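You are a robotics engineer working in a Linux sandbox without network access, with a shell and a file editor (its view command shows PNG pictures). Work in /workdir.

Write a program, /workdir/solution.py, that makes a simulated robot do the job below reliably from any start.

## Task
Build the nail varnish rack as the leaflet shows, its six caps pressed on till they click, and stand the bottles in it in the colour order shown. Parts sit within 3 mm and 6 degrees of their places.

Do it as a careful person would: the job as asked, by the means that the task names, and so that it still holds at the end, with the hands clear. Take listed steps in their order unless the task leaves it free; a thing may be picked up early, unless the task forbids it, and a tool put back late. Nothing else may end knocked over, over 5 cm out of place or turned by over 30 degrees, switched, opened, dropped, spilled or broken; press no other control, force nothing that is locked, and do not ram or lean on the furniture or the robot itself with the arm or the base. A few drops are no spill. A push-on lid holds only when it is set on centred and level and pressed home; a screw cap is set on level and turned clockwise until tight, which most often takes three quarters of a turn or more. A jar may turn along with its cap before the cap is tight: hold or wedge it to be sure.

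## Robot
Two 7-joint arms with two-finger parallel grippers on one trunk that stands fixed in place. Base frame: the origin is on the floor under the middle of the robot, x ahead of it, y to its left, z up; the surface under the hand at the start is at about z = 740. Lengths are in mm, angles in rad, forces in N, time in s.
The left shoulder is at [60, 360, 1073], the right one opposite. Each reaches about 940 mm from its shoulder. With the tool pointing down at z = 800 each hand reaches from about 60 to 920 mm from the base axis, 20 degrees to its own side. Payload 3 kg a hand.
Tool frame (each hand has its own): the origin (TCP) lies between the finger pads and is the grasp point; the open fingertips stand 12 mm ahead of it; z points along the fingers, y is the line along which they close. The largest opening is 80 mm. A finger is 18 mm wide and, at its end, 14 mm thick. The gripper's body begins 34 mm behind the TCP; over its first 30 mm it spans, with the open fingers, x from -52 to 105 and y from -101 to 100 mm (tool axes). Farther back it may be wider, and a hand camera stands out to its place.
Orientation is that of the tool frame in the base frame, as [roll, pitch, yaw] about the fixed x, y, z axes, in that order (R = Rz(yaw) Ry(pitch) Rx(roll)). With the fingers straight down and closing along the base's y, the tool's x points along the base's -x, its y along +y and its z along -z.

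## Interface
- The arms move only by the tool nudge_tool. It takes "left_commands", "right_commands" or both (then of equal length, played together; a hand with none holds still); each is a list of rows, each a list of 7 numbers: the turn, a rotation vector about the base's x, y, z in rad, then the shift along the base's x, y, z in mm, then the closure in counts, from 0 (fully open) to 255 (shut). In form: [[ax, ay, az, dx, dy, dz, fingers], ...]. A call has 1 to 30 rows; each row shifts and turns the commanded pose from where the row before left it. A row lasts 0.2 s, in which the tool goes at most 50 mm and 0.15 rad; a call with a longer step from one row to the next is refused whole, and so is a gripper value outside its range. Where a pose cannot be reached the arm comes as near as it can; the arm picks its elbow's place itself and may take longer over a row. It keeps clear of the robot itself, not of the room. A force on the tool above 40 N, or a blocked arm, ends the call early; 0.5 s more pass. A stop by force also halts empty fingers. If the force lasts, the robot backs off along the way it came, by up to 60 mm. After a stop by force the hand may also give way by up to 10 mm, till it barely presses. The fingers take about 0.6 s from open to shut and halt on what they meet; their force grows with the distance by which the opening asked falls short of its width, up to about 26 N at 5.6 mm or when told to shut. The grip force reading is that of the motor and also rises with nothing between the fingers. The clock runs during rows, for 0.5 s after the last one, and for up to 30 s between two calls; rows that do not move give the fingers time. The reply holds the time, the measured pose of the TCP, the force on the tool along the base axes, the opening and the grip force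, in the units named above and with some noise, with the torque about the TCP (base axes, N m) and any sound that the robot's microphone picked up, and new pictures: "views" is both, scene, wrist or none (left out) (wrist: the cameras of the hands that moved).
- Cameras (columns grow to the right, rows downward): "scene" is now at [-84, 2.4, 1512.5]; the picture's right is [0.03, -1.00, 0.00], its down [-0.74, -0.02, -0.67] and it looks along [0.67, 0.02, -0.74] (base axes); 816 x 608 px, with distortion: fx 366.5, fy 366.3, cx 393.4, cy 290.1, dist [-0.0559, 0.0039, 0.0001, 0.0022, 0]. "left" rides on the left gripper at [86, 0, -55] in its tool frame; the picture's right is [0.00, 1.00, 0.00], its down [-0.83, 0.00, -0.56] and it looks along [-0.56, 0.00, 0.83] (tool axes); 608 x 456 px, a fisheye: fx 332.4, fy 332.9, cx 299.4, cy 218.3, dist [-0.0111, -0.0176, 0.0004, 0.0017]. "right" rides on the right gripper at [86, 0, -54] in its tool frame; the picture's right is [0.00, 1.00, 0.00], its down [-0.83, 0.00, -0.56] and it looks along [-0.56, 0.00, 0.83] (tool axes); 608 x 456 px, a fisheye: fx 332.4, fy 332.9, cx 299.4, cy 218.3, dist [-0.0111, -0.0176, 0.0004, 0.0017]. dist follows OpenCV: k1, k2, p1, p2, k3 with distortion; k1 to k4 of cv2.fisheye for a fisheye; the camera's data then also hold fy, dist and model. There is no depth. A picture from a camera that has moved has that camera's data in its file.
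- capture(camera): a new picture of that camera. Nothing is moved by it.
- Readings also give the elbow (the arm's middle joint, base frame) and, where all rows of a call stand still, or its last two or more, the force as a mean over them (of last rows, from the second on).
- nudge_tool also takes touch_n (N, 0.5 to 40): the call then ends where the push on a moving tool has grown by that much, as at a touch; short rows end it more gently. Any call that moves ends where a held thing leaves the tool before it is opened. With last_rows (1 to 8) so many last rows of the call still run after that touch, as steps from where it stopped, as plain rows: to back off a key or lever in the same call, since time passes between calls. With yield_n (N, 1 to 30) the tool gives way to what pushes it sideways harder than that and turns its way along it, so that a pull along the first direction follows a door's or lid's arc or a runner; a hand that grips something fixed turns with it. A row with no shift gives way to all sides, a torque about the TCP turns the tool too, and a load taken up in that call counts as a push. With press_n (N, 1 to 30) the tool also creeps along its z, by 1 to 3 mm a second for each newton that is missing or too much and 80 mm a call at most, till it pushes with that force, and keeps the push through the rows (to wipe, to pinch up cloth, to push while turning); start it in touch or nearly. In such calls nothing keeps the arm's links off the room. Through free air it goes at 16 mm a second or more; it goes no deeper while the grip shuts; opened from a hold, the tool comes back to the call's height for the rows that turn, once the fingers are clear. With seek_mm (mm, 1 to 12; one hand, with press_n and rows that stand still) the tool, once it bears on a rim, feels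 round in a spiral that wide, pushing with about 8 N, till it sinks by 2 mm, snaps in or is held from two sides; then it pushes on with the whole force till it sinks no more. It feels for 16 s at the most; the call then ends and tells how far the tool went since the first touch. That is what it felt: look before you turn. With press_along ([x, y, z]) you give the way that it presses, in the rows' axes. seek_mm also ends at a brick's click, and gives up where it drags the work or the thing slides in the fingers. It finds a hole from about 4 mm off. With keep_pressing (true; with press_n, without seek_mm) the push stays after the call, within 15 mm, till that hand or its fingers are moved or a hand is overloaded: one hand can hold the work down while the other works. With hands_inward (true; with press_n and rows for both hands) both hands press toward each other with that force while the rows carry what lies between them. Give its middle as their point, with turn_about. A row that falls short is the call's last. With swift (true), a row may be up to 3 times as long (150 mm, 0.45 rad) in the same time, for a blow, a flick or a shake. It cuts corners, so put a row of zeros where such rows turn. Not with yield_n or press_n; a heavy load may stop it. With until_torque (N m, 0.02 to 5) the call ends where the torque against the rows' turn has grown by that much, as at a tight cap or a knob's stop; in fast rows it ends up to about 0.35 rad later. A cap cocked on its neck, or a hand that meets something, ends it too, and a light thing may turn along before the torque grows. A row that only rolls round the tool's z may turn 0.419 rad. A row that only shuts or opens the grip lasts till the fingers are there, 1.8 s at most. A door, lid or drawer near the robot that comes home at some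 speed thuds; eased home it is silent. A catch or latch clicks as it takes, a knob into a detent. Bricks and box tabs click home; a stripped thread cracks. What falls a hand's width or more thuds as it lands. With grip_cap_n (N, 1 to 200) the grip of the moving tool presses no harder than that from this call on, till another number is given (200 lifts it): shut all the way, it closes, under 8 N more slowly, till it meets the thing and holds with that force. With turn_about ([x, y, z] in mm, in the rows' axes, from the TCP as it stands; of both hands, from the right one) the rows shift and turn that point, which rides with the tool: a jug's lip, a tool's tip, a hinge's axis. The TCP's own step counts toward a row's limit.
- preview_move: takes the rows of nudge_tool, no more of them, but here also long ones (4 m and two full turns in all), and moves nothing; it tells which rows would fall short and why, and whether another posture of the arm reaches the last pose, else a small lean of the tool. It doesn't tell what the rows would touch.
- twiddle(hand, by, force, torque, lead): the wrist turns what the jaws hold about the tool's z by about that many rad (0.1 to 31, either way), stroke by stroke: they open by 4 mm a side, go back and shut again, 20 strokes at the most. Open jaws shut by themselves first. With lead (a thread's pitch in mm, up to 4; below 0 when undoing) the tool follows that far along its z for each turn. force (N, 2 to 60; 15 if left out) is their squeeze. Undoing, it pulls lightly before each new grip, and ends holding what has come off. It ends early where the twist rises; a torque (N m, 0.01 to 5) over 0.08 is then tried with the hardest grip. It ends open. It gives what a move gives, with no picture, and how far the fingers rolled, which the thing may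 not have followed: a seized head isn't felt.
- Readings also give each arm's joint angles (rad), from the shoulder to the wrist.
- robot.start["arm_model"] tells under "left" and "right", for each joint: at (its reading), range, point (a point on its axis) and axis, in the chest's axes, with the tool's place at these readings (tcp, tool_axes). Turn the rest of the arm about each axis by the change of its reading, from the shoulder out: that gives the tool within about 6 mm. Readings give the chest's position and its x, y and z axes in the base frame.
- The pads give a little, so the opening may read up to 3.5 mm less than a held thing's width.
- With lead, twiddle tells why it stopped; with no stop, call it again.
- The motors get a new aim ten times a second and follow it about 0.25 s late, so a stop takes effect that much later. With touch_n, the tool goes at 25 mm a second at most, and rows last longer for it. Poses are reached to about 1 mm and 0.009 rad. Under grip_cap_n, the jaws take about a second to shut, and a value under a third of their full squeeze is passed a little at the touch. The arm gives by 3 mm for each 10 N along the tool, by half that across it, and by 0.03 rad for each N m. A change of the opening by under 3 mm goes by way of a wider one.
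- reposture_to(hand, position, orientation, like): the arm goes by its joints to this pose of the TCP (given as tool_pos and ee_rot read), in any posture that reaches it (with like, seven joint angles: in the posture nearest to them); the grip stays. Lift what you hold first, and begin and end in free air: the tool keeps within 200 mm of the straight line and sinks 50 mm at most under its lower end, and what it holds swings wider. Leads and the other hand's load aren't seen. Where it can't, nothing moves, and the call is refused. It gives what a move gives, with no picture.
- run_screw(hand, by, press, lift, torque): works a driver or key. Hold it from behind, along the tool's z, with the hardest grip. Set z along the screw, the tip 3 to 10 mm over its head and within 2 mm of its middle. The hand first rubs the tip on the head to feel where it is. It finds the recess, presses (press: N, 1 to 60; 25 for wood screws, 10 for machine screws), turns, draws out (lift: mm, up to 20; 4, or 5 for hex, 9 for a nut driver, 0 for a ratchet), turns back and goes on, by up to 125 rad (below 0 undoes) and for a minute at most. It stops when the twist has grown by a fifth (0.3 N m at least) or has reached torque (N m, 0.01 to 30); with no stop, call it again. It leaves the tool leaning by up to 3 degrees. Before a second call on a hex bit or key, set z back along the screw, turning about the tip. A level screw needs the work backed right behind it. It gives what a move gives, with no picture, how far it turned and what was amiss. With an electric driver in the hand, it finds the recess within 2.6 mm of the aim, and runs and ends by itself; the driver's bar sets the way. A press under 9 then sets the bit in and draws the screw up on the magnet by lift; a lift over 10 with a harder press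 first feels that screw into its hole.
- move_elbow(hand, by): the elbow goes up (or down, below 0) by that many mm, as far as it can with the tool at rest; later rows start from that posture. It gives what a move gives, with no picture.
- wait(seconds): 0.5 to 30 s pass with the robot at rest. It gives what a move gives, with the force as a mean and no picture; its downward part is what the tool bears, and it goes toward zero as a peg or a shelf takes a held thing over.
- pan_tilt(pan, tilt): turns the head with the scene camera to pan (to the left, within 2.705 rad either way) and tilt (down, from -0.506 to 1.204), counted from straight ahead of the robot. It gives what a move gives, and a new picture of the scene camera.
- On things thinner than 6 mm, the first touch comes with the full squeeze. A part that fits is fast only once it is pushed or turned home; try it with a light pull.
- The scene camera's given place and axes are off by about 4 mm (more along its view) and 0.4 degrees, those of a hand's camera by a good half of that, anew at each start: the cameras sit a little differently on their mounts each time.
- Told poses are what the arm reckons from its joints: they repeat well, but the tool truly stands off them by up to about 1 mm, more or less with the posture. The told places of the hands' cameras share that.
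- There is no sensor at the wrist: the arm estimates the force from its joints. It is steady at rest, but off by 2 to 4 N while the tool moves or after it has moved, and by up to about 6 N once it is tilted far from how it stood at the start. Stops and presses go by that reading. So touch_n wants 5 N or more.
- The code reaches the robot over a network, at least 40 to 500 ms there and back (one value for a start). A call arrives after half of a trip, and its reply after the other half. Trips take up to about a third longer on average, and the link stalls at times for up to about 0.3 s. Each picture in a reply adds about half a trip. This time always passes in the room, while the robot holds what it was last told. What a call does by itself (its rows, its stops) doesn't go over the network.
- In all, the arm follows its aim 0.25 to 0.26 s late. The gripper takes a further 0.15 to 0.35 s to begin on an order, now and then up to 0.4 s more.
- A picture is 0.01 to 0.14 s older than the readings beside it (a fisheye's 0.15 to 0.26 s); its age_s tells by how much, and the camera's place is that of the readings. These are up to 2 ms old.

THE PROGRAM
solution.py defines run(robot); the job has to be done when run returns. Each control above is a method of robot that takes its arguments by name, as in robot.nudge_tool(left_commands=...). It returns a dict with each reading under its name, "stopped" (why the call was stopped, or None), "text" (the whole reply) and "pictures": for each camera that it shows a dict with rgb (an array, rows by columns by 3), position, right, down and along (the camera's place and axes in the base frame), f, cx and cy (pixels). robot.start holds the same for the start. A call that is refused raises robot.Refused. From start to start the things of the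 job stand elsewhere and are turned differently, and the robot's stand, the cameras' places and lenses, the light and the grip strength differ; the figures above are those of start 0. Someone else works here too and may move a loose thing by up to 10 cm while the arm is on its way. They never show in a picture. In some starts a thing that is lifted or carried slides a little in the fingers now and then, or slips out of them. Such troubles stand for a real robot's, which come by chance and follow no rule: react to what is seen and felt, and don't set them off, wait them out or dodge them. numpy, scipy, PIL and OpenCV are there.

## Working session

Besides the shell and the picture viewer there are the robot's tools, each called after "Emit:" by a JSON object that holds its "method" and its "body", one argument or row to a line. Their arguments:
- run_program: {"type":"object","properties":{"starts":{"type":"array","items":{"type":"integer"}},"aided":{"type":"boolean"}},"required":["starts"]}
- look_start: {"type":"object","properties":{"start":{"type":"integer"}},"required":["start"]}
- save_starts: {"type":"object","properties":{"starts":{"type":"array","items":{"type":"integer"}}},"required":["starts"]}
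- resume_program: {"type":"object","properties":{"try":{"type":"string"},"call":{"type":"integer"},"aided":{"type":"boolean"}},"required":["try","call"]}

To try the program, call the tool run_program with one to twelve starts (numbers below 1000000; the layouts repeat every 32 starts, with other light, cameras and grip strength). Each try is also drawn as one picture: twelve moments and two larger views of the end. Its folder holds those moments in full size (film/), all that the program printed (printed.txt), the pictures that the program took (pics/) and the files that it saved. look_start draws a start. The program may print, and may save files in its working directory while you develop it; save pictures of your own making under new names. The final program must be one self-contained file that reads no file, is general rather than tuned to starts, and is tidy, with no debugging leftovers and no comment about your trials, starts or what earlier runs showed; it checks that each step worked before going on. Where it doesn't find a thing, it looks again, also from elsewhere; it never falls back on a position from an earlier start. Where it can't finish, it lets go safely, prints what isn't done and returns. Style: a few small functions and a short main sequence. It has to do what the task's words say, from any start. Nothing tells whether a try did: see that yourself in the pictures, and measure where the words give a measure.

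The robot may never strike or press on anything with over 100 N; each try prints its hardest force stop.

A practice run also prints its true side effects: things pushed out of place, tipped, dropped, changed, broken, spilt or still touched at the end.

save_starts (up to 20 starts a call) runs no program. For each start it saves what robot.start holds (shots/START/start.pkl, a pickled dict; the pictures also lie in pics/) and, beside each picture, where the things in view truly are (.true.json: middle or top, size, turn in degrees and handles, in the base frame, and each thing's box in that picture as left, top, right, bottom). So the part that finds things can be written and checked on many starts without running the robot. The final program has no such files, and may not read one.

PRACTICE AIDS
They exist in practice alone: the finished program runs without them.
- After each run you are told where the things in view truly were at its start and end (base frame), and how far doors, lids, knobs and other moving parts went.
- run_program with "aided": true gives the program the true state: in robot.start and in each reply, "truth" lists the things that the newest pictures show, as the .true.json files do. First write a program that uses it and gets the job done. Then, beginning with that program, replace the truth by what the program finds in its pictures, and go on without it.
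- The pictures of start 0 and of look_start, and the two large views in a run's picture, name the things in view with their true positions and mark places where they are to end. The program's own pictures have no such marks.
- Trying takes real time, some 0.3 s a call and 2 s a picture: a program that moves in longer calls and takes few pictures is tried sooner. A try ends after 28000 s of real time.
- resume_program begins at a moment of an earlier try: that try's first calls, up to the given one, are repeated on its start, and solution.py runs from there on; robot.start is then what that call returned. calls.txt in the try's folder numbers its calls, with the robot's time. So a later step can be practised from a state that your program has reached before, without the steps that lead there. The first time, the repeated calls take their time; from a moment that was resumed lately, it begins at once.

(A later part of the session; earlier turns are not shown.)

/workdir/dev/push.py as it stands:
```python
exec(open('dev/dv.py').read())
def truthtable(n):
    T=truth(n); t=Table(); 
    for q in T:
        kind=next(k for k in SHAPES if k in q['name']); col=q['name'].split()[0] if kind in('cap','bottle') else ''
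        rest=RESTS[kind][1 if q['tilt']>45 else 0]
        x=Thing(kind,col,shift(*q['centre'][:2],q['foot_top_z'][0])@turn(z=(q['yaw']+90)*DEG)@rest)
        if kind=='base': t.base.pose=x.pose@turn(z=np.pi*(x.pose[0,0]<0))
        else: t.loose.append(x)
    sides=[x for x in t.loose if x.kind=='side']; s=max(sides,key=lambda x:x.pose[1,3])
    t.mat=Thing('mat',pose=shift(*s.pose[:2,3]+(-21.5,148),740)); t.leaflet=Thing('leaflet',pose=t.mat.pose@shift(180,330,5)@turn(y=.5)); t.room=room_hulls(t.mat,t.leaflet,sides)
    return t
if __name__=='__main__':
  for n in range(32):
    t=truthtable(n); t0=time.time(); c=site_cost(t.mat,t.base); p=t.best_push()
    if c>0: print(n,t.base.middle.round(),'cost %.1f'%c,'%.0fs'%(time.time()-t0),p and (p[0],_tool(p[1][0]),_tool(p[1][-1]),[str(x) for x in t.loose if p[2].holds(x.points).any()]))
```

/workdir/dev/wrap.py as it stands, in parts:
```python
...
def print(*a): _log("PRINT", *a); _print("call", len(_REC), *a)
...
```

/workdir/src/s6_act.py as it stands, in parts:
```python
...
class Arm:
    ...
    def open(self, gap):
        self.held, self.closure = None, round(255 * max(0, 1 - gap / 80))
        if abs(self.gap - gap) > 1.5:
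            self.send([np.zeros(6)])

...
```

```bash
cd /workdir && cat src/s6_act.py
```

```text
# ---------------------------------------------------------------- moving

class Arm:
    def __init__(self, robot, hand):
        self.robot, self.hand, self.reply = robot, hand, robot.start
        self.mount, self.closure = None, 0
        self.held, self.hold, self.width = None, None, 0  # a thing, its pose in the tool frame and its width

    @property
    def pose(self):
        pose = shift(*self.reply[f"{self.hand}_tool_pos"])
        pose[:3, :3] = Rotation.from_euler("xyz", self.reply[f"{self.hand}_ee_rot"]).as_matrix()
        return pose

    @property
    def gap(self):
        return self.reply[f"{self.hand}_finger_gap"]

    def send(self, steps, **options):
        """Plays steps (turn and shift); tells whether they all ran."""
        rows = [[*map(float, step), self.closure] for step in steps]
        for first in range(0, len(rows), 30):
            self.reply = self.robot.nudge_tool(**{f"{self.hand}_commands": rows[first:first + 30]}, **options)
            if self.held:
                self.held.pose = self.pose @ self.hold
                if self.gap < 0.6 * self.width:
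                    thing, self.held = self.held, None
                    raise Trouble(f"the {thing} slipped out of the fingers")
            if self.reply["stopped"]:
                return False
        return True

    def move(self, *corners, step=45, **options):
        """Goes through poses, slowly on the way down. The arm sets its aim in whole millimetres."""
        steps, here = [], self.pose
        for corner in corners:
            way = (corner - here)[:3, 3]
            pace = min(step, 25) if -way[2] > norm(way[:2]) else step
            for pose in sweep(self.hand, here, shift(*way.round() - way) @ corner, pace):
                steps.append(np.r_[rotation_between(here, pose), (pose - here)[:3, 3]])
                here = pose
            steps += [np.zeros(6)] * int(norm(way) > 12)
        return self.send(steps, **options)

    def go(self, *corners, step=45):
        goal = corners[-1]
        for way in (corners, [goal]):
            if not self.move(*way, step=step):
                raise Trouble(f"the {self.hand} arm was stopped: {self.reply['stopped']}")
            if apart(self.pose, goal)[0] < 1.5:
                break
        if apart(self.pose, goal).max() > 5:
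            raise Trouble(f"the {self.hand} arm fell short")

    def feel(self, pose, force=7):
        """Creeps toward a pose till something is touched; tells how far short it stopped."""
        self.move(pose, step=3, touch_n=force)
        return apart(self.pose, pose)[0]

    def open(self, gap):
        self.held, self.closure = None, round(255 * max(0, 1 - gap / 80))
        if abs(self.gap - gap) > 1.5:
            self.send([np.zeros(6)])

    def rise(self, height, step=8):
        self.move(shift(z=height) @ self.pose, step=step)

    def let_go(self, play=PLAY):
        self.open(self.gap + play)
        self.rise(60, 15)

    def lower(self, target, deeper):
        """Lowers the held thing straight onto its target; tells how far above it the thing stopped."""
        way = (target - self.held.pose)[:3, 3]
        if abs(way[:2]).max() > 0.55:
            self.move(shift(*way[:2]) @ self.pose)
        self.feel(shift(z=way[2] - deeper) @ self.pose, 6)
        return self.held.pose[2, 3] - target[2, 3]

    def click(self):
        """Presses the held cap down till it is heard to snap."""
        for _ in range(10):
            if "snap" in self.reply["text"]:
                return
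            if self.reply[f"{self.hand}_contact_force"][2] > 24:
                break
            self.send([(0, 0, 0, 0, 0, -2)])
        raise Trouble("the cap didn't click")

    def straighten(self):
        """Brings the elbow of the parked arm back to the top, where it has wandered."""
        if abs(self.reply[f"{self.hand}_joint angles"][2]) > 0.5:
            with contextlib.suppress(self.robot.Refused):
                self.reply = self.robot.reposture_to(hand=self.hand, position=PARKS[self.hand][:3, 3].tolist(),
                                                     orientation=[np.pi, 0, np.pi], like=[0, -0.7, 0, 2.7, 0, 1.15, 0])

    def look(self):
        picture = self.robot.capture(camera=self.hand)["pictures"][self.hand]
        hand = Thing("hand", pose=self.pose, shape=hand_shape(round(self.gap)))
        return View(picture, self.pose @ (MOUNT if self.mount is None else self.mount), hand)


# ---------------------------------------------------------------- the job

DEPTHS = {"side": SLOT_TOP - PLATE, "shelf": PIN, "cap": PIN - SHELF_TOP, "bottle": SHELF_TOP - WELL_FLOOR}  # of the joints
TOURS = (((-250, 380, 15, 0), (-250, 130, 15, 0), (28, 130, 0, 0), (28, 380, 0, 0)),  # ahead of the mat's middle, aside, tilt, yaw
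         ((-230, 260, 30, 0), (-110, 20, 10, 0), (90, 60, -10, -90), (120, 270, -5, -90), (60, 330, 0, 90), (-120, 330, 0, 90)))
SLIDES = [shift(x, 0, z) for x, z in ((7, 0), (-7, 0), (0, 7), (0, 14))] + [turn(y=tilt * DEG) for tilt in (-30, -15, 15, 30)]


class Builder:
    def __init__(self, robot):
        self.robot, self.table = robot, Table()
        self.arms = {hand: Arm(robot, hand) for hand in HANDS}

    # ---- getting about

    def fly(self, arm, goal):
        load = carry(inv(arm.pose), arm.held.points) if arm.held else np.zeros((0, 3))
        arm.go(*route(self.table.terrain([arm.held]), arm.hand, arm.pose, goal, arm.gap, load), step=35 if arm.held else 48)

    def park(self, but=None):
        for hand, arm in self.arms.items():
            if arm is not but and apart(arm.pose, PARKS[hand])[0] > 20:
                self.fly(arm, PARKS[hand])
                arm.straighten()

    def travel(self, arm, goal):
        self.park(but=arm)
        self.fly(arm, goal)

    # ---- looking

    def tour(self, arm, lookouts):
        """Pictures of the table from those of the lookouts that the hand reaches."""
        side, views = np.sign(SHOULDERS[arm.hand][1]), []
        middle = self.table.mat.pose[:2, 3] if self.table.mat else (650, 0)
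        for x, y, tilt, yaw in lookouts:
            pose = shift(*middle) @ shift(x, side * y, TABLE_Z + 250) @ turn(y=tilt * DEG) @ turn(z=side * yaw * DEG) @ DOWN
            if np.isfinite(posture(arm.hand, pose[None])[2]):
                self.travel(arm, pose)
                arm.open(80)
                views.append(arm.look())
        if arm.mount is None:
            arm.mount = camera_mount(views)
            for view in views:
                view.pose = view.hand.pose @ arm.mount
        return views

    def survey(self):
        """Looks the table over, from further places too where something is missing."""
        views = []
        if not self.table.mat:
            self.park()
            self.table.mat = find_mat([View(self.robot.capture(camera="scene")["pictures"]["scene"])])
        for lookouts in TOURS:
            if not views or self.table.missing():
                views += [view for arm in self.arms.values() for view in self.tour(arm, lookouts)]
                self.table.update(views)

    def examine(self, arm, thing):
        """Finds a thing's exact pose from close by."""
        table = self.table
        thing.views = [arm.look(), *thing.views[:2]]
        refit([thing], thing.views, table.known, slack(table.mat, thing))
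        if thing.kind == "cap":
            refit([thing], thing.views[:1], table.known, (2, 2, 0.3, 12, 12, 12), guesses=thing.pose @ CAP_TUMBLES)
        if refit([thing], thing.views[:1], table.known, (2, 2, 0.1, 0.05, 0.05, 2)) < 0.38:
            raise Trouble(f"the {thing} isn't where it was")

    def check_hold(self, arm, view):
        """Finds how the held thing sits in the fingers."""
        thing = arm.held
        guesses = {"cap": thing.pose @ CAP_TUMBLES, "shelf": [thing.pose @ shift(y=y) for y in range(-96, 97, 12)]}.get(thing.kind, [])
        share = refit([thing], [view], self.table.known, (2, 0.2, 2, 0.5, 4, 0.5), arm.pose, [*arm.pose @ SLIDES @ arm.hold, *guesses])
        if share < 0.35:
            raise Trouble(f"the {thing} has shifted in the fingers")
        arm.hold = inv(arm.pose) @ thing.pose

    def check_seat(self, arm, thing, seat):
        """Makes sure that a part sits in its place, and counts it to the rack."""
        table, views, pitch = self.table, [arm.look()], 2 * np.pi / SYMMETRY[thing.kind]
        seat = seat @ turn(z=pitch * round(heading(inv(table.base.pose @ seat) @ thing.pose) / pitch))
        thing.pose = table.base.pose @ seat
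        refit([thing, *table.rack], views, table.known, (1.5, 1.5, 0.3, 0.02, 0.02, 1))
        if refit([thing], views, table.known, (1, 1, 1, 1, 1, 1)) < 0.3 or (apart(thing.pose, table.base.pose @ seat) > (3, 6)).any():
            raise Trouble(f"the {thing} doesn't sit right")
        thing.seat, thing.pose = seat, table.base.pose @ seat
        table.loose.remove(thing)
        table.rack.append(thing)

    # ---- handling

    @contextlib.contextmanager
    def trying(self, tool):
        """Shuns a tool pose from now on if there is trouble in the block."""
        self.table.shunned.append(tool)
        yield
        self.table.shunned.pop()

    def pick(self, arm, thing, transfer):
        """Takes hold of a thing; tells whether the grasp still suited it after a closer look."""
        planned = thing.pose @ transfer.grasp
        height = max(55, 15 - self.table.terrain().hand_room(arm.hand, planned[None], 80)[2, 0])
        with self.trying(planned):
            self.travel(arm, shift(z=height) @ planned)
            arm.open(80)
            self.examine(arm, thing)
            tool = thing.pose @ transfer.grasp
            if apart(planned, tool)[1] > 6 or self.table.terrain([thing]).hand_room(arm.hand, tool[None], transfer.gap)[0, 0] < -1:
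                return False
            arm.open(transfer.gap)
            arm.go(shift(z=height) @ tool)
            if arm.feel(tool) > 3:
                raise Trouble(f"the fingers met something on the way to the {thing}")
            arm.open(0)
            if not -3.5 < arm.gap - transfer.width < 2.5:
                raise Trouble(f"the fingers missed the {thing}")
        miss = inv(arm.pose) @ tool
        arm.hold = shift(miss[0, 3], 0, miss[2, 3]) @ turn(y=miss[0, 2]) @ inv(transfer.grasp)
        arm.held, arm.width, thing.views = thing, transfer.width, []
        arm.rise(15)
        return True

    def aim(self, arm, target, height, on_rack):
        """Brings the held thing over its target, going by pictures of both; gives the target as it was seen."""
        table, thing, seat = self.table, arm.held, inv(self.table.base.pose) @ target
        self.travel(arm, shift(z=height) @ target @ inv(arm.hold))
        for _ in range(4):
            view = arm.look()
            self.check_hold(arm, view)
            if on_rack:
                if refit(table.rack, [view], table.known, (2, 2, 0.3, 0.02, 0.02, 1), shift(*target[:3, 3])) < 0.33:
                    raise Trouble("the rack isn't where it was")
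                target = table.base.pose @ seat
            tool, before = target @ inv(arm.hold), thing.pose
            if table.terrain([thing]).hand_room(arm.hand, tool[None], arm.gap)[0, 0] < -3:
                raise Trouble(f"the {thing} can't be set down as it is held")
            arm.go(shift(z=height) @ tool)
            if apart(before, thing.pose).max() < 4:
                break
        return target

    def insert(self, arm, target):
        """Sets the held part into its joint, feeling around for it where it lands on the rim."""
        thing, seat = arm.held, inv(self.table.base.pose) @ target
        for aside in ((0, 0), (0, 0), (1, 0), (-1, 0), (0, 1), (0, -1)):
            target = self.aim(arm, self.table.base.pose @ seat, DEPTHS[thing.kind] + 15, True)
            if arm.lower(target @ shift(*aside), 1.5) < 4.5:
                return arm.click() if thing.kind == "cap" else None
            arm.rise(15)
        raise Trouble(f"the {thing} won't go in")

    def transfer(self, thing, transfer, seat=None):
        """One pick and place, onto the table or, if it ends the thing's way there, into a seat on the rack."""
        arm, seating = self.arms[transfer.hand], seat is not None and transfer.final
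        if not self.pick(arm, thing, transfer):
            return
        with self.trying(transfer.target @ transfer.grasp):
            if seating:
                self.insert(arm, transfer.target)
            else:
                arm.lower(self.aim(arm, transfer.target, 20, False), 0.5)
        arm.let_go(transfer.gap - transfer.width + 1)
        if seating:
            self.check_seat(arm, thing, seat)
        else:
            thing.pose = settled(self.table.mat, thing)
            self.examine(arm, thing)

    def push(self, arm, path):
        """Pushes the base along a path."""
        base = self.table.base
        self.travel(arm, shift(z=40) @ path[0])
        arm.open(80)
        if arm.feel(path[0]) > 3 or not arm.move(*path[1:], step=5, touch_n=20):
            raise Trouble("the base is stuck")
        base.pose = settled(self.table.mat, base.at(shift(*(path[-1] - path[1])[:2, 3]) @ base.pose))
        arm.move(path[-2], step=5)
        arm.let_go()

    def put_down(self, arm):
        """Puts the held thing on a free spot."""
        thing = arm.held
        arm.rise(15)
        rest = shift(*-thing.middle[:2], -ground([self.table.mat], thing.middle)) @ settled(self.table.mat, thing)
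        tools = np.array([spot @ turn(z=angle * DEG) @ rest @ inv(arm.hold) for spot in self.table.spots(thing) for angle in range(0, 360, 30)])
        tool = tools[np.argmin(self.table.terrain([thing]).cost(arm.hand, shift(z=10) @ tools, arm.gap + PLAY))]
        self.travel(arm, shift(z=30) @ tool)
        arm.feel(shift(z=-10) @ tool, 6)

    def free_hands(self):
        for arm in self.arms.values():
            if arm.held:
                self.put_down(arm)
            if arm.pose[2, 3] < TABLE_Z + 220:
                arm.let_go()

    # ---- deciding

    def site_base(self):
        """Pushes the bare base to where it stands firm and within easy reach, clearing its way first."""
        table = self.table
        for _ in range(12):
            push = len(table.rack) == 1 and table.best_push()
            if not push:
                return
            hand, path, lane = push
            in_the_way = [thing for thing in table.loose if thing.kind != "side" and (
                lane.holds(thing.points).any() or Terrain(world_hulls([thing])).hand_room(hand, path, 80)[1].min() < 0)]
            if not in_the_way:
                self.push(self.arms[hand], path)
                self.survey()
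            elif way := next(filter(None, (table.way_aside(thing, [lane]) for thing in in_the_way)), None):
                self.transfer(*way)
            else:
                return

    def make_room(self):
        for thing in list(self.table.hemmed_in()):
            if way := self.table.way_aside(thing):
                self.transfer(*way)

    def fit_part(self, part):
        """Brings a part into its place, with as many changes of grip and neighbours moved as that takes."""
        table = self.table
        for _ in range(12):
            things, goals = [thing for thing in table.loose if str(thing) == str(part)], [table.base.pose @ part.pose]
            if not things:
                raise Trouble(f"no {part} is in sight")
            way = table.way(things, goals)
            if way:
                self.transfer(*way, part.pose)
            elif way := table.way_to_unblock(things[0], goals):
                self.transfer(*way)
            if part not in table.to_do():
                return
            if not way:
                break
        raise Trouble(f"there is no way to fit the {part}")

    def build(self):
        """Looks the table over and does what is left to do; tells whether nothing was."""
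        self.free_hands()
        self.survey()
        parts = self.table.to_do()
        self.site_base()
        self.make_room()
        for part in parts:
            self.fit_part(part)
        return not parts


def run(robot):
    builder = Builder(robot)
    for step, attempts in ((builder.build, 14), (builder.free_hands, 1), (builder.park, 1)):
        for _ in range(attempts):
            try:
                if step():
                    break
            except (Trouble, robot.Refused) as trouble:
                print(f"Trouble: {trouble}.")
    left = builder.table.to_do()
    print("Not fitted: " + ", ".join(map(str, left)) if left else "The rack is built and filled.")
```

```bash
cd /workdir && cat dev/wrap.py dev/dv.py dev/pics.py dev/fake.py build.sh; ls runs/011_start93 runs/011_start93/*/ | head -60
```

```text
# ================= dev harness
import pickle as _pk, sys as _sys, time as _time, traceback as _tb
np.set_printoptions(precision=1, suppress=True, linewidth=200)
_LOG = []; _REC = []; _run = run; _BENCH = []; _STATES = {}
def _vec(T): return np.r_[T[:3, 3], Rotation.from_matrix(T[:3, :3]).as_rotvec() / DEG]
def _f(a): return "[" + " ".join("%.1f" % x for x in a) + "]"
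def _log(*a): _LOG.append("%d " % len(_REC) + " ".join(map(str, a)))
_print = print
def print(*a): _log("PRINT", *a); _print("call", len(_REC), *a)
_refit = refit
def _truth():
    for _, _, r in _REC[::-1][:1]:
        t = r.get("truth")
        if t: return t["things"] if isinstance(t, dict) else t
    return []
def _err(t):
    c = [q for q in _truth() if t.kind in q["name"] and (t.kind != "bottle" or t.colour in q["name"])]
    if not c: return ""
    q = min(c, key=lambda q: norm(q["centre"] - t.middle))
    if t.kind == "cap" and norm(q["centre"] - t.middle) > 25: return ""
    return "ERR %s T%.0f%s" % (_f(t.middle - q["centre"]), q["tilt"], "" if t.colour else " yaw %+.1f" % ((heading(t.pose) / DEG - q["yaw"]) % 180 - 90))
def _tilt(t): return np.arccos(np.clip(t.pose[2, 2], -1, 1)) / DEG
def refit(things, views, others, spread, frame=None, guesses=()):
    t = things[0]; before = t.pose; m0 = t.middle; share = t.share = _refit(things, views, others, spread, frame, guesses)
    who = _sys._getframe(1).f_code.co_name
    if who not in ("located", "find_leaflet"):
        R = frame[:3, :3] if frame is not None else np.eye(3)
        _log("  fit", who, t, len(things), "share %.2f" % share, _f((t.middle - m0) @ R), _f(rotation_between(before, t.pose) @ R / DEG), "at", _f(t.pose[:3, 3]), "T%.0f" % _tilt(t), _err(t))
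    return share
def _trace(cls, name, before=None, after=None):
    old = getattr(cls, name)
    def new(self, *a, **k):
        if before: _log(name, before(self, *a, **k))
        r = old(self, *a, **k)
        if after: _log("  " + name, after(self, r, *a, **k))
        return r
    setattr(cls, name, new)
def _tool(T): return "%s tilt %.0f yaw %.0f" % (_f(T[:3, 3]), np.arcsin(-T[2, 0]) / DEG, heading(T @ DOWN) / DEG)
def _things(ts): return "; ".join("%s %s%s %.2f" % (t.colour or t.kind, ",".join("%.0f" % x for x in t.middle), " T%.0f" % _tilt(t) if _tilt(t) > 1.5 else "", getattr(t, "share", 0)) for t in ts)
def _snap(t):
    if t.leaflet: _STATES[len(_REC)] = ([(x.kind, x.colour, x.pose, x.seat) for x in t.known], t.room, list(t.shunned))
    return ""
_trace(Builder, "transfer", lambda s, t, tr, seat=None: _snap(s.table) + "%s %s %s cost %.1f w%d %s -> %s" % (t, tr.hand, "SEAT" if seat is not None and tr.final else "relay" if seat is not None else "aside", tr.cost, tr.width, _tool(t.pose @ tr.grasp), _tool(tr.target @ tr.grasp)))
_trace(Builder, "push", lambda s, arm, path: "%s %s -> %s" % (arm.hand, _tool(path[0]), _tool(path[-1])))
_trace(Arm, "lower", None, lambda arm, r, target, *a: "short %.1f off %s F %s gap %.1f" % (r, _f((arm.held.pose - target)[:2, 3]), _f(arm.reply[arm.hand + "_contact_force"]), arm.gap))
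_trace(Builder, "build", lambda s: _BENCH.append(s) or "")
_trace(Table, "update", lambda s, v: _snap(s) + "%d views" % len(v), lambda s, r, *a: "rack %d missing %s: " % (len(s.rack), list(s.missing().elements())) + _things([s.base] + s.loose))
_HOOK = []
class _Robot:
    def __init__(self, robot): self.r = robot; self.start = robot.start; self.Refused = robot.Refused
    def __getattr__(self, name):
        def call(**k):
            r = getattr(self.r, name)(**k)
            _REC.append((name, k, {**r, "pictures": {c: {**p, "rgb": None} for c, p in (r.get("pictures") or {}).items()}}))
            odd = [l[:150] for l in r["text"].split("\n") if not l.startswith(("left_", "right_", "chest", "head", "time", "left joints", "right joints")) and l.strip()]
            odd = ["touch" if "changed by as much as was asked" in l else l for l in odd]
            if odd and name != "capture": _log("    >", *odd)
            return r
        return call
def run(robot):
    t0 = _time.time()
    try: _run(_Robot(robot))
    except Exception: print(_tb.format_exc()[-900:])
    if getattr(robot, "replay", 0) != 1:
        _snap(_BENCH[0].table)
        _pk.dump(({**robot.start, "pictures": {}}, _REC), open("rec.pkl", "wb")); open("log.txt", "w").write("\n".join(_LOG) + "\n"); _pk.dump(_STATES, open("states.pkl", "wb"))
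    _print("real %.0f" % (_time.time() - t0), "cpu %.0f" % _time.process_time())
import os; os.environ["OPENBLAS_NUM_THREADS"]="1"
import glob,pickle,sys,time,json
sys.path.insert(0,'/workdir'); sys.path.insert(0,'/workdir/dev')
for f in sorted(glob.glob('/workdir/src/s*.py')): exec(compile(open(f).read(),f,'exec'))
exec(compile(open('/workdir/dev/wrap.py').read(),'/workdir/dev/wrap.py','exec')); print=_print
from cam0 import tile,save,grid as gridlines,Cam
from tab import truth
np.set_printoptions(precision=2,suppress=True,linewidth=170)
def toolpose(reply,h):
    T=shift(*reply[h+'_tool_pos']); T[:3,:3]=Rotation.from_euler('xyz',reply[h+'_ee_rot']).as_matrix(); return T
def vec(T): return np.r_[T[:3,3],Rotation.from_matrix(T[:3,:3]).as_rotvec()/DEG]
def overlay(view,things,others=(),k=2,crop=None,gamma=.7):
    im=cv2.resize((255*(view.rgb/255.)**gamma).astype(np.uint8),None,fx=k,fy=k,interpolation=cv2.INTER_CUBIC)
    P,_=view.outline(things,others)
    for u in view.pixels(P): cv2.circle(im,tuple(((u+.5)*k).astype(int).tolist()),0 if k<3 else 1,(0,255,0),-1)
    if crop:
        m=(view.pixels(things[0].middle)*k).astype(int); c=int(crop*k); im=np.pad(im,((c,c),(c,c),(0,0))); m=np.clip(m,0,[608*k,456*k]).astype(int); im=im[m[1]:m[1]+2*c,m[0]:m[0]+2*c]
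    return im[::-1,::-1] if view.fisheye else im
def oldviews(run):
    V={h:[] for h in HANDS}
    for s in pickle.load(open(f'runs/{run}/shots.pkl','rb')):
        if s['model']!='fisheye': continue
        h=s['hand']; T=toolpose(s['reply'],h); V[h].append(View(s,T@MOUNT,Thing('hand',pose=T,shape=hand_shape(80))))
    for h in HANDS:
        M=camera_mount(V[h])
        for v in V[h]: v.pose=v.hand.pose@M
    return V['left']+V['right']
def compare(t,T):
    c=[q for q in T if t.kind in q['name'] and (t.kind!='bottle' or t.colour in q['name'])]
    if not c: return ''
    q=min(c,key=lambda q:norm(q['centre']-t.middle)); d=t.middle-q['centre']
    if t.kind=='cap' and norm(d)>12: return 'at %s'%t.middle.round()
    tilt=np.arccos(np.clip(t.pose[2,2],-1,1))/DEG
    dy='' if t.colour else ' yaw%+.1f'%((heading(t.pose)/DEG-q['yaw']-90+90)%180-90 if t.kind!='side' else (heading(t.pose)/DEG-q['yaw']-90+180)%360-180)
    return '%s%s tilt%+.0f'%(d.round(1),dy,tilt-q['tilt'])+(' !!!!' if norm(d)>4 or abs(tilt-q['tilt'])>6 else '')
_RUNS={}
def runviews(run):
    """call number -> View (with calibrated mounts), and the replies"""
    if run in _RUNS: return _RUNS[run]
    start,rec=pickle.load(open(f'/workdir/runs/{run}/rec.pkl','rb'))
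    files=sorted(glob.glob(f'/workdir/runs/{run}/pics/*.png'),key=lambda f:int(os.path.basename(f).split('_')[0]))[3:]
    V={}; last=start
    for i,(a,b,r) in enumerate(rec): last={**last,**r}; rec[i]=(a,b,last)
    for (n,(name,k,r)),f in zip([(i+1,c) for i,c in enumerate(rec) if c[0]=='capture'],files):
        h=k['camera']; p={**r['pictures'][h],'rgb':cv2.imread(f)[...,::-1].copy()}
        if h=='scene': V[n]=View(p); V[n].name=h; continue
        T=toolpose(r,h); V[n]=View(p,T@MOUNT,Thing('hand',pose=T,shape=hand_shape(round(r[h+'_finger_gap'])))); V[n].name=h
    c=f'/workdir/runs/{run}/mounts.pkl'
    if not os.path.exists(c): pickle.dump({h:camera_mount([v for v in V.values() if v.name==h][:4]) for h in HANDS},open(c,'wb'))
    M=pickle.load(open(c,'rb'))
    for v in V.values():
        if v.hand: v.pose=v.hand.pose@M[v.name]
    _RUNS[run]=V,[start]+[r for _,_,r in rec]; return _RUNS[run]
def crop(view,point,mm=22,size=200,gamma=.8):
    u=view.pixels(np.array(point,float)); k=size/2/(mm*view.focal[0]/norm(view.eye-point))
    im=cv2.warpAffine(view.rgb,np.float32([[-k,0,size/2+k*u[0]],[0,-k,size/2+k*u[1]]]),(size,size),flags=cv2.INTER_CUBIC)
    return (255*(im/255.)**gamma).astype(np.uint8)

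def loadtable(run,call):
    S=pickle.load(open(f'/workdir/runs/{run}/states.pkl','rb')); th,room,sh=S[max(n for n in S if n<=call)]
    return maketable(th,room,sh)
def maketable(th,room,sh=()):
    t=Table(); th=[Thing(k,c,p,seat=s) for k,c,p,s in th]; t.mat,t.leaflet,t.base=th[:3]; t.rack=[x for x in th if x.seat is not None]; t.loose=[x for x in th[2:] if x.seat is None]; t.room=room; t.shunned=list(sh); return t
# usage: [K=scale] pics.py RUN a-b c [RUN2 d-e ...] : pictures of these calls (numbered as in calls.txt / log.txt)
import sys,glob,cv2,os; sys.path.insert(0,'/workdir/dev')
from cam0 import tile
ims=[]; k=float(os.environ.get('K',.6))
for rng in sys.argv[1:]:
  if 'start' in rng:
    calls=[int(l.split()[0]) for l in open(f'/workdir/runs/{rng}/calls.txt') if 'capture' in l]
    files=sorted(glob.glob(f'/workdir/runs/{rng}/pics/*.png'),key=lambda f:int(os.path.basename(f).split('_')[0]))[3:]; continue
  a,b=(list(map(int,rng.split('-')))*2)[:2]
  for c,f in zip(calls,files):
    if a<=c<=b:
        im=cv2.imread(f); im=cv2.resize(im[::-1,::-1] if 'scene' not in f else im,(int(608*k),int(456*k)),interpolation=cv2.INTER_AREA); im=(255*(im/255.)**.75).astype('uint8'); cv2.putText(im,str(c),(30,14),0,.5,(0,0,255)); ims.append(im)
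cv2.imwrite('/workdir/pics/a.png',tile(ims,min(len(ims),int(2.7/k))))
# dry run of planning with a perfect kinematic robot and known things: fake.py LAYOUT | RUN CALL
__name__='x'; exec(open('dev/push.py').read())
class Fake:
    replay=1
    class Refused(Exception): pass
    def __init__(s): s.T={'left':shift(602,285,1072)@DOWN,'right':shift(642,-189,1018)@DOWN}; s.g={h:80 for h in HANDS}; s.t=0; s.start=s.reply()
    def reply(s):
        r={'stopped':None,'text':'time snap'}
        for h in HANDS: r.update({h+'_tool_pos':s.T[h][:3,3].copy(),h+'_ee_rot':Rotation.from_matrix(s.T[h][:3,:3]).as_euler('xyz'),h+'_finger_gap':s.g[h],h+'_joint angles':[0]*7,h+'_contact_force':[0,0,0]})
        return r
    def nudge_tool(s,left_commands=None,right_commands=None,**k):
        h='left' if left_commands else 'right'; s.t+=.8
        for r in left_commands or right_commands:
            assert norm(r[:3])<=.15 and norm(r[3:6])<=50,r
            s.T[h][:3,:3]=turn(*r[:3])[:3,:3]@s.T[h][:3,:3]; s.T[h][:3,3]+=r[3:6]; s.g[h]=80*(1-r[6]/255) if r[6]<255 else W[0]; s.t+=.2
        return s.reply()
W=[0]; _p=Builder.pick
def pick(s,a,t,tr): W[0]=tr.width; return _p(s,a,t,tr)
Builder.pick=pick; Arm.look=lambda s:None; refit=lambda *a,**k:.9
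a=sys.argv[1]
TAB=loadtable(a,int(sys.argv[2])) if 'start' in a else maketable(*pickle.load(open(f'tables/{a}.pkl','rb'))) if os.path.exists(f'tables/{a}.pkl') else truthtable(int(a))
exec(os.environ.get('EDIT',''))
def survey(s): s.table=TAB
Builder.survey=survey
R=Fake(); run(R); _print("\n".join(l for l in _LOG if ' lower' not in l and not ('SEAT cost 3' in l) and 'build' not in l),R.t)
#!/bin/bash
# ./build.sh -> dev build (with logging); ./build.sh final -> clean build
cd /workdir
python3 - "$1" <<'P'
import glob,sys
s="\n\n\n".join(open(f).read().strip("\n") for f in sorted(glob.glob('src/s*.py')))+"\n"
if sys.argv[1]=='final': s="".join(l for l in s.splitlines(True) if '# DEV' not in l)
else: s='import os; os.environ["OPENBLAS_NUM_THREADS"]="1"\n'+s+open('dev/wrap.py').read()
open('solution.py','w').write(s); compile(s,'solution.py','exec'); print(s.count("\n"),'lines')
P
runs/011_start93:
calls.txt
film
film.png
log.txt
pics
printed.txt
rec.pkl
solution.py
states.pkl

runs/011_start93/film/:
00_0s.png
01_5s.png
02_5s.png
03_5s.png
04_5s.png
05_11s.png
06_11s.png
07_16s.png
08_16s.png
09_22s.png
10_22s.png
11_27s.png

runs/011_start93/pics/:
000_left.json
000_left.png
000_right.json
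000_right.png
000_scene.json
000_scene.png
005_scene.json
005_scene.png
```

```bash
cd /workdir && head -30 runs/011_start93/log.txt | cut -c1-260; head -12 runs/011_start93/calls.txt | cut -c1-260
```

```text
0 build 
4   fit find_mat mat 1 share 0.34 [1.1 -0.1 0.0] [-0.0 -0.0 -0.3] at [414.1 -750.1 740.0] T0 
5     > stops so far: 1, the hardest at 40 N stopped in row 6 (right hand): the force on the tool passed its limit at 40 N (the readings are from after the stop); the commanded pose is now the me
5 PRINT Trouble: the right arm was stopped: stopped in row 6 (right hand): the force on the tool passed its limit at 40 N (the readings are from after the stop); the commanded pose is now the measured one.
5 build 
6     > stops so far: 2, the hardest at 50 N stopped in row 3 (right hand): the force on the tool passed its limit at 50 N (the readings are from after the stop); the commanded pose is now the me
6 PRINT Trouble: the right arm was stopped: stopped in row 3 (right hand): the force on the tool passed its limit at 50 N (the readings are from after the stop); the commanded pose is now the measured one.
6 build 
7     > stops so far: 3, the hardest at 50 N stopped in row 3 (right hand): the force on the tool passed its limit at 40 N (the readings are from after the stop); the commanded pose is now the me
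7 PRINT Trouble: the right arm was stopped: stopped in row 3 (right hand): the force on the tool passed its limit at 40 N (the readings are from after the stop); the commanded pose is now the measured one.
7 build 
8     > stops so far: 4, the hardest at 51 N stopped in row 3 (right hand): the force on the tool passed its limit at 51 N (the readings are from after the stop); the commanded pose is now the me
8 PRINT Trouble: the right arm was stopped: stopped in row 3 (right hand): the force on the tool passed its limit at 51 N (the readings are from after the stop); the commanded pose is now the measured one.
8 build 
9     > stops so far: 5, the hardest at 51 N stopped in row 3 (right hand): the force on the tool passed its limit at 41 N (the readings are from after the stop); the commanded pose is now the me
9 PRINT Trouble: the right arm was stopped: stopped in row 3 (right hand): the force on the tool passed its limit at 41 N (the readings are from after the stop); the commanded pose is now the measured one.
9 build 
10     > stops so far: 6, the hardest at 53 N stopped in row 3 (right hand): the force on the tool passed its limit at 53 N (the readings are from after the stop); the commanded pose is now the me
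10 PRINT Trouble: the right arm was stopped: stopped in row 3 (right hand): the force on the tool passed its limit at 53 N (the readings are from after the stop); the commanded pose is now the measured one.
10 build 
11     > stops so far: 7, the hardest at 53 N stopped in row 3 (right hand): the force on the tool passed its limit at 40 N (the readings are from after the stop); the commanded pose is now the me
11 PRINT Trouble: the right arm was stopped: stopped in row 3 (right hand): the force on the tool passed its limit at 40 N (the readings are from after the stop); the commanded pose is now the measured one.
11 build 
12     > stops so far: 8, the hardest at 53 N stopped in row 3 (right hand): the force on the tool passed its limit at 45 N (the readings are from after the stop); the commanded pose is now the me
12 PRINT Trouble: the right arm was stopped: stopped in row 3 (right hand): the force on the tool passed its limit at 45 N (the readings are from after the stop); the commanded pose is now the measured one.
12 build 
13     > stops so far: 9, the hardest at 53 N stopped in row 3 (right hand): the force on the tool passed its limit at 40 N (the readings are from after the stop); the commanded pose is now the me
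13 PRINT Trouble: the right arm was stopped: stopped in row 3 (right hand): the force on the tool passed its limit at 40 N (the readings are from after the stop); the commanded pose is now the measured one.
13 build 
14     > stops so far: 10, the hardest at 53 N stopped in row 3 (right hand): the force on the tool passed its limit at 40 N (the readings are from after the stop); the commanded pose is now the me
1 2.5 s nudge_tool
2 3.3 s nudge_tool
3 5.3 s nudge_tool
4 5.4 s capture
5 9.6 s nudge_tool
6 10.7 s nudge_tool
7 11.8 s nudge_tool
8 13.0 s nudge_tool
9 14.2 s nudge_tool
10 15.3 s nudge_tool
11 16.4 s nudge_tool
12 17.6 s nudge_tool
```

View /workdir/runs/011_start93/pics/005_scene.png

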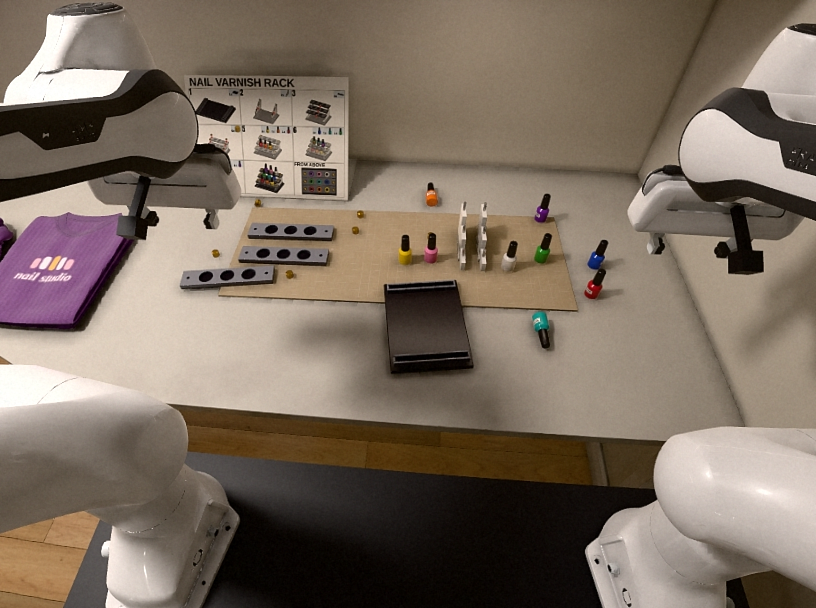

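```bash
cd /workdir; grep -h "find_mat" runs/011*/log.txt | cut -c1-150; ls shots | head -40 | tr '\n' ' '; ls dev; cat tab.py dev/tab.py 2>/dev/null | head -40
```

```text
3   fit find_mat mat 1 share 0.73 [-0.2 2.3 0.0] [0.0 -0.0 0.1] at [670.8 71.3 740.0] T0 
20   fit find_mat mat 1 share 0.45 [2.5 1.5 -0.0] [-0.0 0.0 0.3] at [667.5 70.5 740.0] T0 
3   fit find_mat mat 1 share 0.71 [1.8 -2.0 -0.0] [0.0 0.0 0.1] at [666.8 -83.0 740.0] T0 
20   fit find_mat mat 1 share 0.44 [0.2 0.3 -0.0] [-0.0 0.0 -0.2] at [668.2 -80.7 740.0] T0 
3   fit find_mat mat 1 share 0.80 [1.2 0.8 0.0] [0.0 -0.0 0.2] at [666.2 123.8 740.0] T0 
20   fit find_mat mat 1 share 0.71 [0.3 1.2 -0.0] [0.0 0.0 0.0] at [668.3 121.2 740.0] T0 
3   fit find_mat mat 1 share 0.72 [1.7 0.2 -0.0] [0.0 0.0 0.1] at [666.7 -77.8 740.0] T0 
20   fit find_mat mat 1 share 0.59 [0.2 1.8 -0.0] [-0.0 0.0 -0.1] at [668.2 -79.2 740.0] T0 
3   fit find_mat mat 1 share 0.74 [1.4 1.8 0.0] [0.0 -0.0 0.4] at [723.4 97.8 740.0] T0 
20   fit find_mat mat 1 share 0.61 [1.9 1.8 -0.0] [-0.0 0.0 -0.1] at [717.9 70.8 740.0] T0 
3   fit find_mat mat 1 share 0.76 [1.9 -1.2 -0.0] [-0.0 0.0 -0.2] at [666.9 -85.2 740.0] T0 
20   fit find_mat mat 1 share 0.61 [2.2 1.9 -0.0] [-0.0 0.0 0.0] at [667.2 -79.1 740.0] T0 
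3   fit find_mat mat 1 share 0.52 [6.5 3.8 0.0] [0.0 -0.0 -0.0] at [662.5 75.8 740.0] T0 
20   fit find_mat mat 1 share 0.51 [0.4 0.9 -0.0] [-0.0 0.0 0.1] at [668.4 69.9 740.0] T0 
4   fit find_mat mat 1 share 0.34 [1.1 -0.1 0.0] [-0.0 -0.0 -0.3] at [414.1 -750.1 740.0] T0 
0 1 10 11 12 13 14 15 16 17 18 19 2 20 21 22 23 24 25 26 27 28 29 3 30 31 4 5 6 7 8 9 ba.py
cam0.py
dv.py
fake.py
first.py
lib0.py
mounts.pkl
mounts_lin.pkl
padfit.py
pics.py
push.py
stats.py
swivel.py
wrap.py
import json,glob,pickle
def truth(s):
    out={}
    for c in ['scene','left','right']:
        for t in json.load(open(f'shots/{s}/pics/000_{c}.true.json'))['things']:
            out[(t['name'],tuple(t['centre']))]=t
    return list(out.values())
if __name__=='__main__':
  for s in range(32):
    T=truth(s)
    print('==',s,end=' ')
    for key in ['base','side','shelf','cap']:
        print(key,' '.join('(%d,%d,%d y%d%s)'%(*t['centre'],t['yaw'],' T%d'%t['tilt'] if t['tilt'] else '') for t in T if key in t['name']),end=' | ')
    print('tilted',[(t['name'][:4],t['centre'],t['tilt']) for t in T if 'bottle' in t['name'] and t['tilt']], 'nb',sum('bottle' in t['name'] for t in T),[t['name'] for t in T if not any(k in t['name'] for k in ['base','side','shelf','cap','bottle'])])
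  print({(t['name'],tuple(t['size'])) for s in range(32) for t in truth(s)})
```

```bash
cd /workdir && grep -n "PRINT" runs/011_start88/log.txt | head -3 | cut -c1-330; awk '$1>=255 && $1<=294' runs/011_start88/log.txt | grep -v "fit " | cut -c1-260; python3 - <<'E'
import pickle,numpy as np
np.set_printoptions(precision=2,suppress=True,linewidth=170)
s,rec=pickle.load(open('runs/011_start88/rec.pkl','rb'))
last=None
for i,(n,k,r) in enumerate(rec):
    if 'right_joint angles' in r and (n=='reposture_to' or 'right_commands' in k):
        q=np.array(r['right_joint angles'])
        if last is None or abs(q-last).max()>0.35 or r['stopped'] and 'block' in r['stopped']:
            print(i+1,n[:5],np.array(r['right_tool_pos']).round(),q,np.array(r['right_elbow']).round(),(r['stopped'] or '')[:30]); last=q
    if i>296: break
E
```

```text
129:250 PRINT Trouble: the gold cap won't go in.
146:292 PRINT Trouble: the right arm was stopped: stopped in row 10 (right hand): the arm was blocked (forearm on something outside); the commanded pose is now the measured one.
149:293 PRINT Trouble: the right arm was stopped: stopped in row 3 (right hand): the arm was blocked (forearm on something outside); the commanded pose is now the measured one.
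276 update 8 views
276   update rack 8 missing []: base 702,42,756 0.55; red 706,-189,784 0.70; orange 667,-251,783 0.72; yellow 812,-272,784 0.84; green 529,-220,783 0.77; teal 483,36,776 0.82; blue 512,-337,778 0.84; purple 379,109,776 0.73; pink 624,-396,778 0.66; white 881,-
276 transfer gold cap right SEAT cost 4.7 w16 [489.1 168.8 754.8] tilt 0 yaw -0 -> [613.6 45.9 838.2] tilt -0 yaw 87
287   lower short 1.1 off [0.6 0.3] F [-1.2 -0.1 5.0] gap 15.1
288     > heard: snap
291 transfer gold cap left SEAT cost 4.1 w16 [590.7 232.0 759.0] tilt 0 yaw -15 -> [788.7 38.2 837.0] tilt 0 yaw -93
292     > the right forearm leant on something, up to 110 N stops so far: 1 stopped in row 10 (right hand): the arm was blocked (forearm on something outside); the commanded pose is now the measured one
292 PRINT Trouble: the right arm was stopped: stopped in row 10 (right hand): the arm was blocked (forearm on something outside); the commanded pose is now the measured one.
292 build 
293     > the right forearm leant on something, up to 34 N hardest press of base, trunk or arm so far: 33 N stops so far: 2 stopped in row 3 (right hand): the arm was blocked (forearm on something outside); the commanded pose is now the measured one
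293 PRINT Trouble: the right arm was stopped: stopped in row 3 (right hand): the arm was blocked (forearm on something outside); the commanded pose is now the measured one.
293 build 
294     > the right forearm leant on something, up to 43 N hardest press of base, trunk or arm so far: 42 N stops so far: 3 stopped in row 3 (right hand): the arm was blocked (forearm on something outside); the commanded pose is now the measured one
294 PRINT Trouble: the right arm was stopped: stopped in row 3 (right hand): the arm was blocked (forearm on something outside); the commanded pose is now the measured one.
294 build 
2 nudge [ 379. -360. 1080.] [ 0.15 -0.76 -0.14  2.72 -0.1   1.17  0.09] [ -94. -395. 1359.] 
13 nudge [ 414. -304.  990.] [ 0.24 -0.32 -0.09  2.6   0.    1.12  0.15] [  41. -372. 1399.] 
15 nudge [412. -54. 989.] [ 0.46 -0.02  0.19  2.29  0.19  1.1   0.55] [ 119. -313. 1391.] 
17 nudge [690. -54. 991.] [ 0.39  0.54  0.08  1.51 -0.05  1.09  0.48] [ 274. -266. 1301.] 
19 nudge [ 690. -304.  989.] [ 0.1   0.33 -0.01  1.84  0.01  0.98  0.09] [ 240. -343. 1345.] 
21 nudge [ 380. -360. 1080.] [ 0.08 -0.74 -0.07  2.72 -0.06  1.17  0.05] [ -93. -379. 1361.] 
84 nudge [ 418. -310.  991.] [ 0.15 -0.3  -0.03  2.58  0.03  1.13  0.11] [  44. -365. 1399.] 
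86 nudge [418. -60. 989.] [ 0.38 -0.02  0.26  2.29  0.18  1.09  0.54] [ 119. -313. 1391.] 
88 nudge [697. -60. 990.] [ 0.33  0.56  0.14  1.49 -0.08  1.1   0.48] [ 280. -273. 1298.] 
90 nudge [ 697. -310.  991.] [ 0.04  0.35  0.04  1.81 -0.02  0.98  0.09] [ 245. -349. 1342.] 
92 nudge [ 722. -124.  880.] [ 0.3   0.62  0.05  1.73 -0.15  0.63  0.47] [ 299. -281. 1281.] 
99 nudge [615.  80. 863.] [ 0.28  0.74  0.43  1.65 -0.22  0.7  -0.76] [ 309. -253. 1256.] 
106 nudge [ 379. -360. 1079.] [-0.2  -0.76  0.18  2.72  0.13  1.17 -0.12] [ -93. -315. 1358.] 
170 nudge [429. -81. 808.] [ 0.12  0.34  0.46  2.49 -0.42  0.39  0.43] [ 230. -303. 1346.] 
179 nudge [611.   0. 835.] [ 0.07  0.74  0.57  1.76 -0.54  0.8  -0.61] [ 321. -297. 1259.] 
188 nudge [334.  20. 811.] [ 0.76  0.31  0.11  2.51 -0.98  0.23  1.81] [ 180. -234. 1350.] 
193 nudge [333.  20. 758.] [ 1.16  0.48 -0.26  2.42 -1.16  0.17  2.06] [ 166. -170. 1316.] 
196 nudge [785. -14. 839.] [ 0.03  1.16  0.63  1.06 -0.31  0.89 -1.07] [ 375. -303. 1137.] 
208 nudge [ 379. -360. 1080.] [-0.52 -0.83  0.46  2.71  0.36  1.23 -0.32] [ -81. -237. 1341.] 
267 nudge [ 418. -310.  990.] [-0.58 -0.39  0.69  2.57  0.28  1.16 -0.11] [  38. -282. 1389.] 
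270 nudge [418. -60. 990.] [-0.49 -0.05  1.13  2.28  0.22  1.11  0.52] [ 112. -303. 1390.] 
272 nudge [696. -61. 989.] [-0.14  0.7   0.78  1.48 -0.51  1.17  0.71] [ 314. -338. 1277.] 
275 nudge [ 697. -310.  990.] [-0.62  0.47  0.8   1.8  -0.39  1.03  0.33] [ 253. -426. 1328.] 
277 nudge [489. 169. 810.] [ 0.33  0.91  0.67  1.62 -0.7   0.87  1.27] [ 317. -219. 1217.] 
284 nudge [613.  45. 862.] [-0.1   0.95  0.93  1.6  -0.86  1.05 -0.43] [ 351. -322. 1216.] 
292 nudge [ 469. -201. 1008.] [-1.66  0.52  2.06  2.49 -0.56  0.99  0.21] [ 122. -488. 1367.] stopped in row 10 (right hand)
293 nudge [ 467. -201. 1008.] [-1.66  0.52  2.07  2.49 -0.56  0.99  0.21] [ 121. -488. 1367.] stopped in row 3 (right hand):
294 nudge [ 467. -202. 1008.] [-1.66  0.51  2.07  2.49 -0.57  1.    0.22] [ 121. -487. 1368.] stopped in row 3 (right hand):
295 nudge [ 464. -203. 1007.] [-1.71  0.48  2.12  2.5  -0.53  0.98  0.2 ] [ 114. -478. 1373.] stopped in row 3 (right hand):
296 nudge [ 458. -210. 1012.] [-1.8   0.48  2.2   2.52 -0.5   0.99  0.2 ] [ 101. -476. 1375.] stopped in row 3 (right hand):
297 nudge [ 452. -219. 1016.] [-1.88  0.5   2.26  2.54 -0.49  1.    0.21] [  89. -479. 1376.] stopped in row 3 (right hand):
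298 nudge [ 447. -228. 1019.] [-1.97  0.5   2.33  2.56 -0.47  1.01  0.21] [  77. -475. 1378.] stopped in row 3 (right hand):
```

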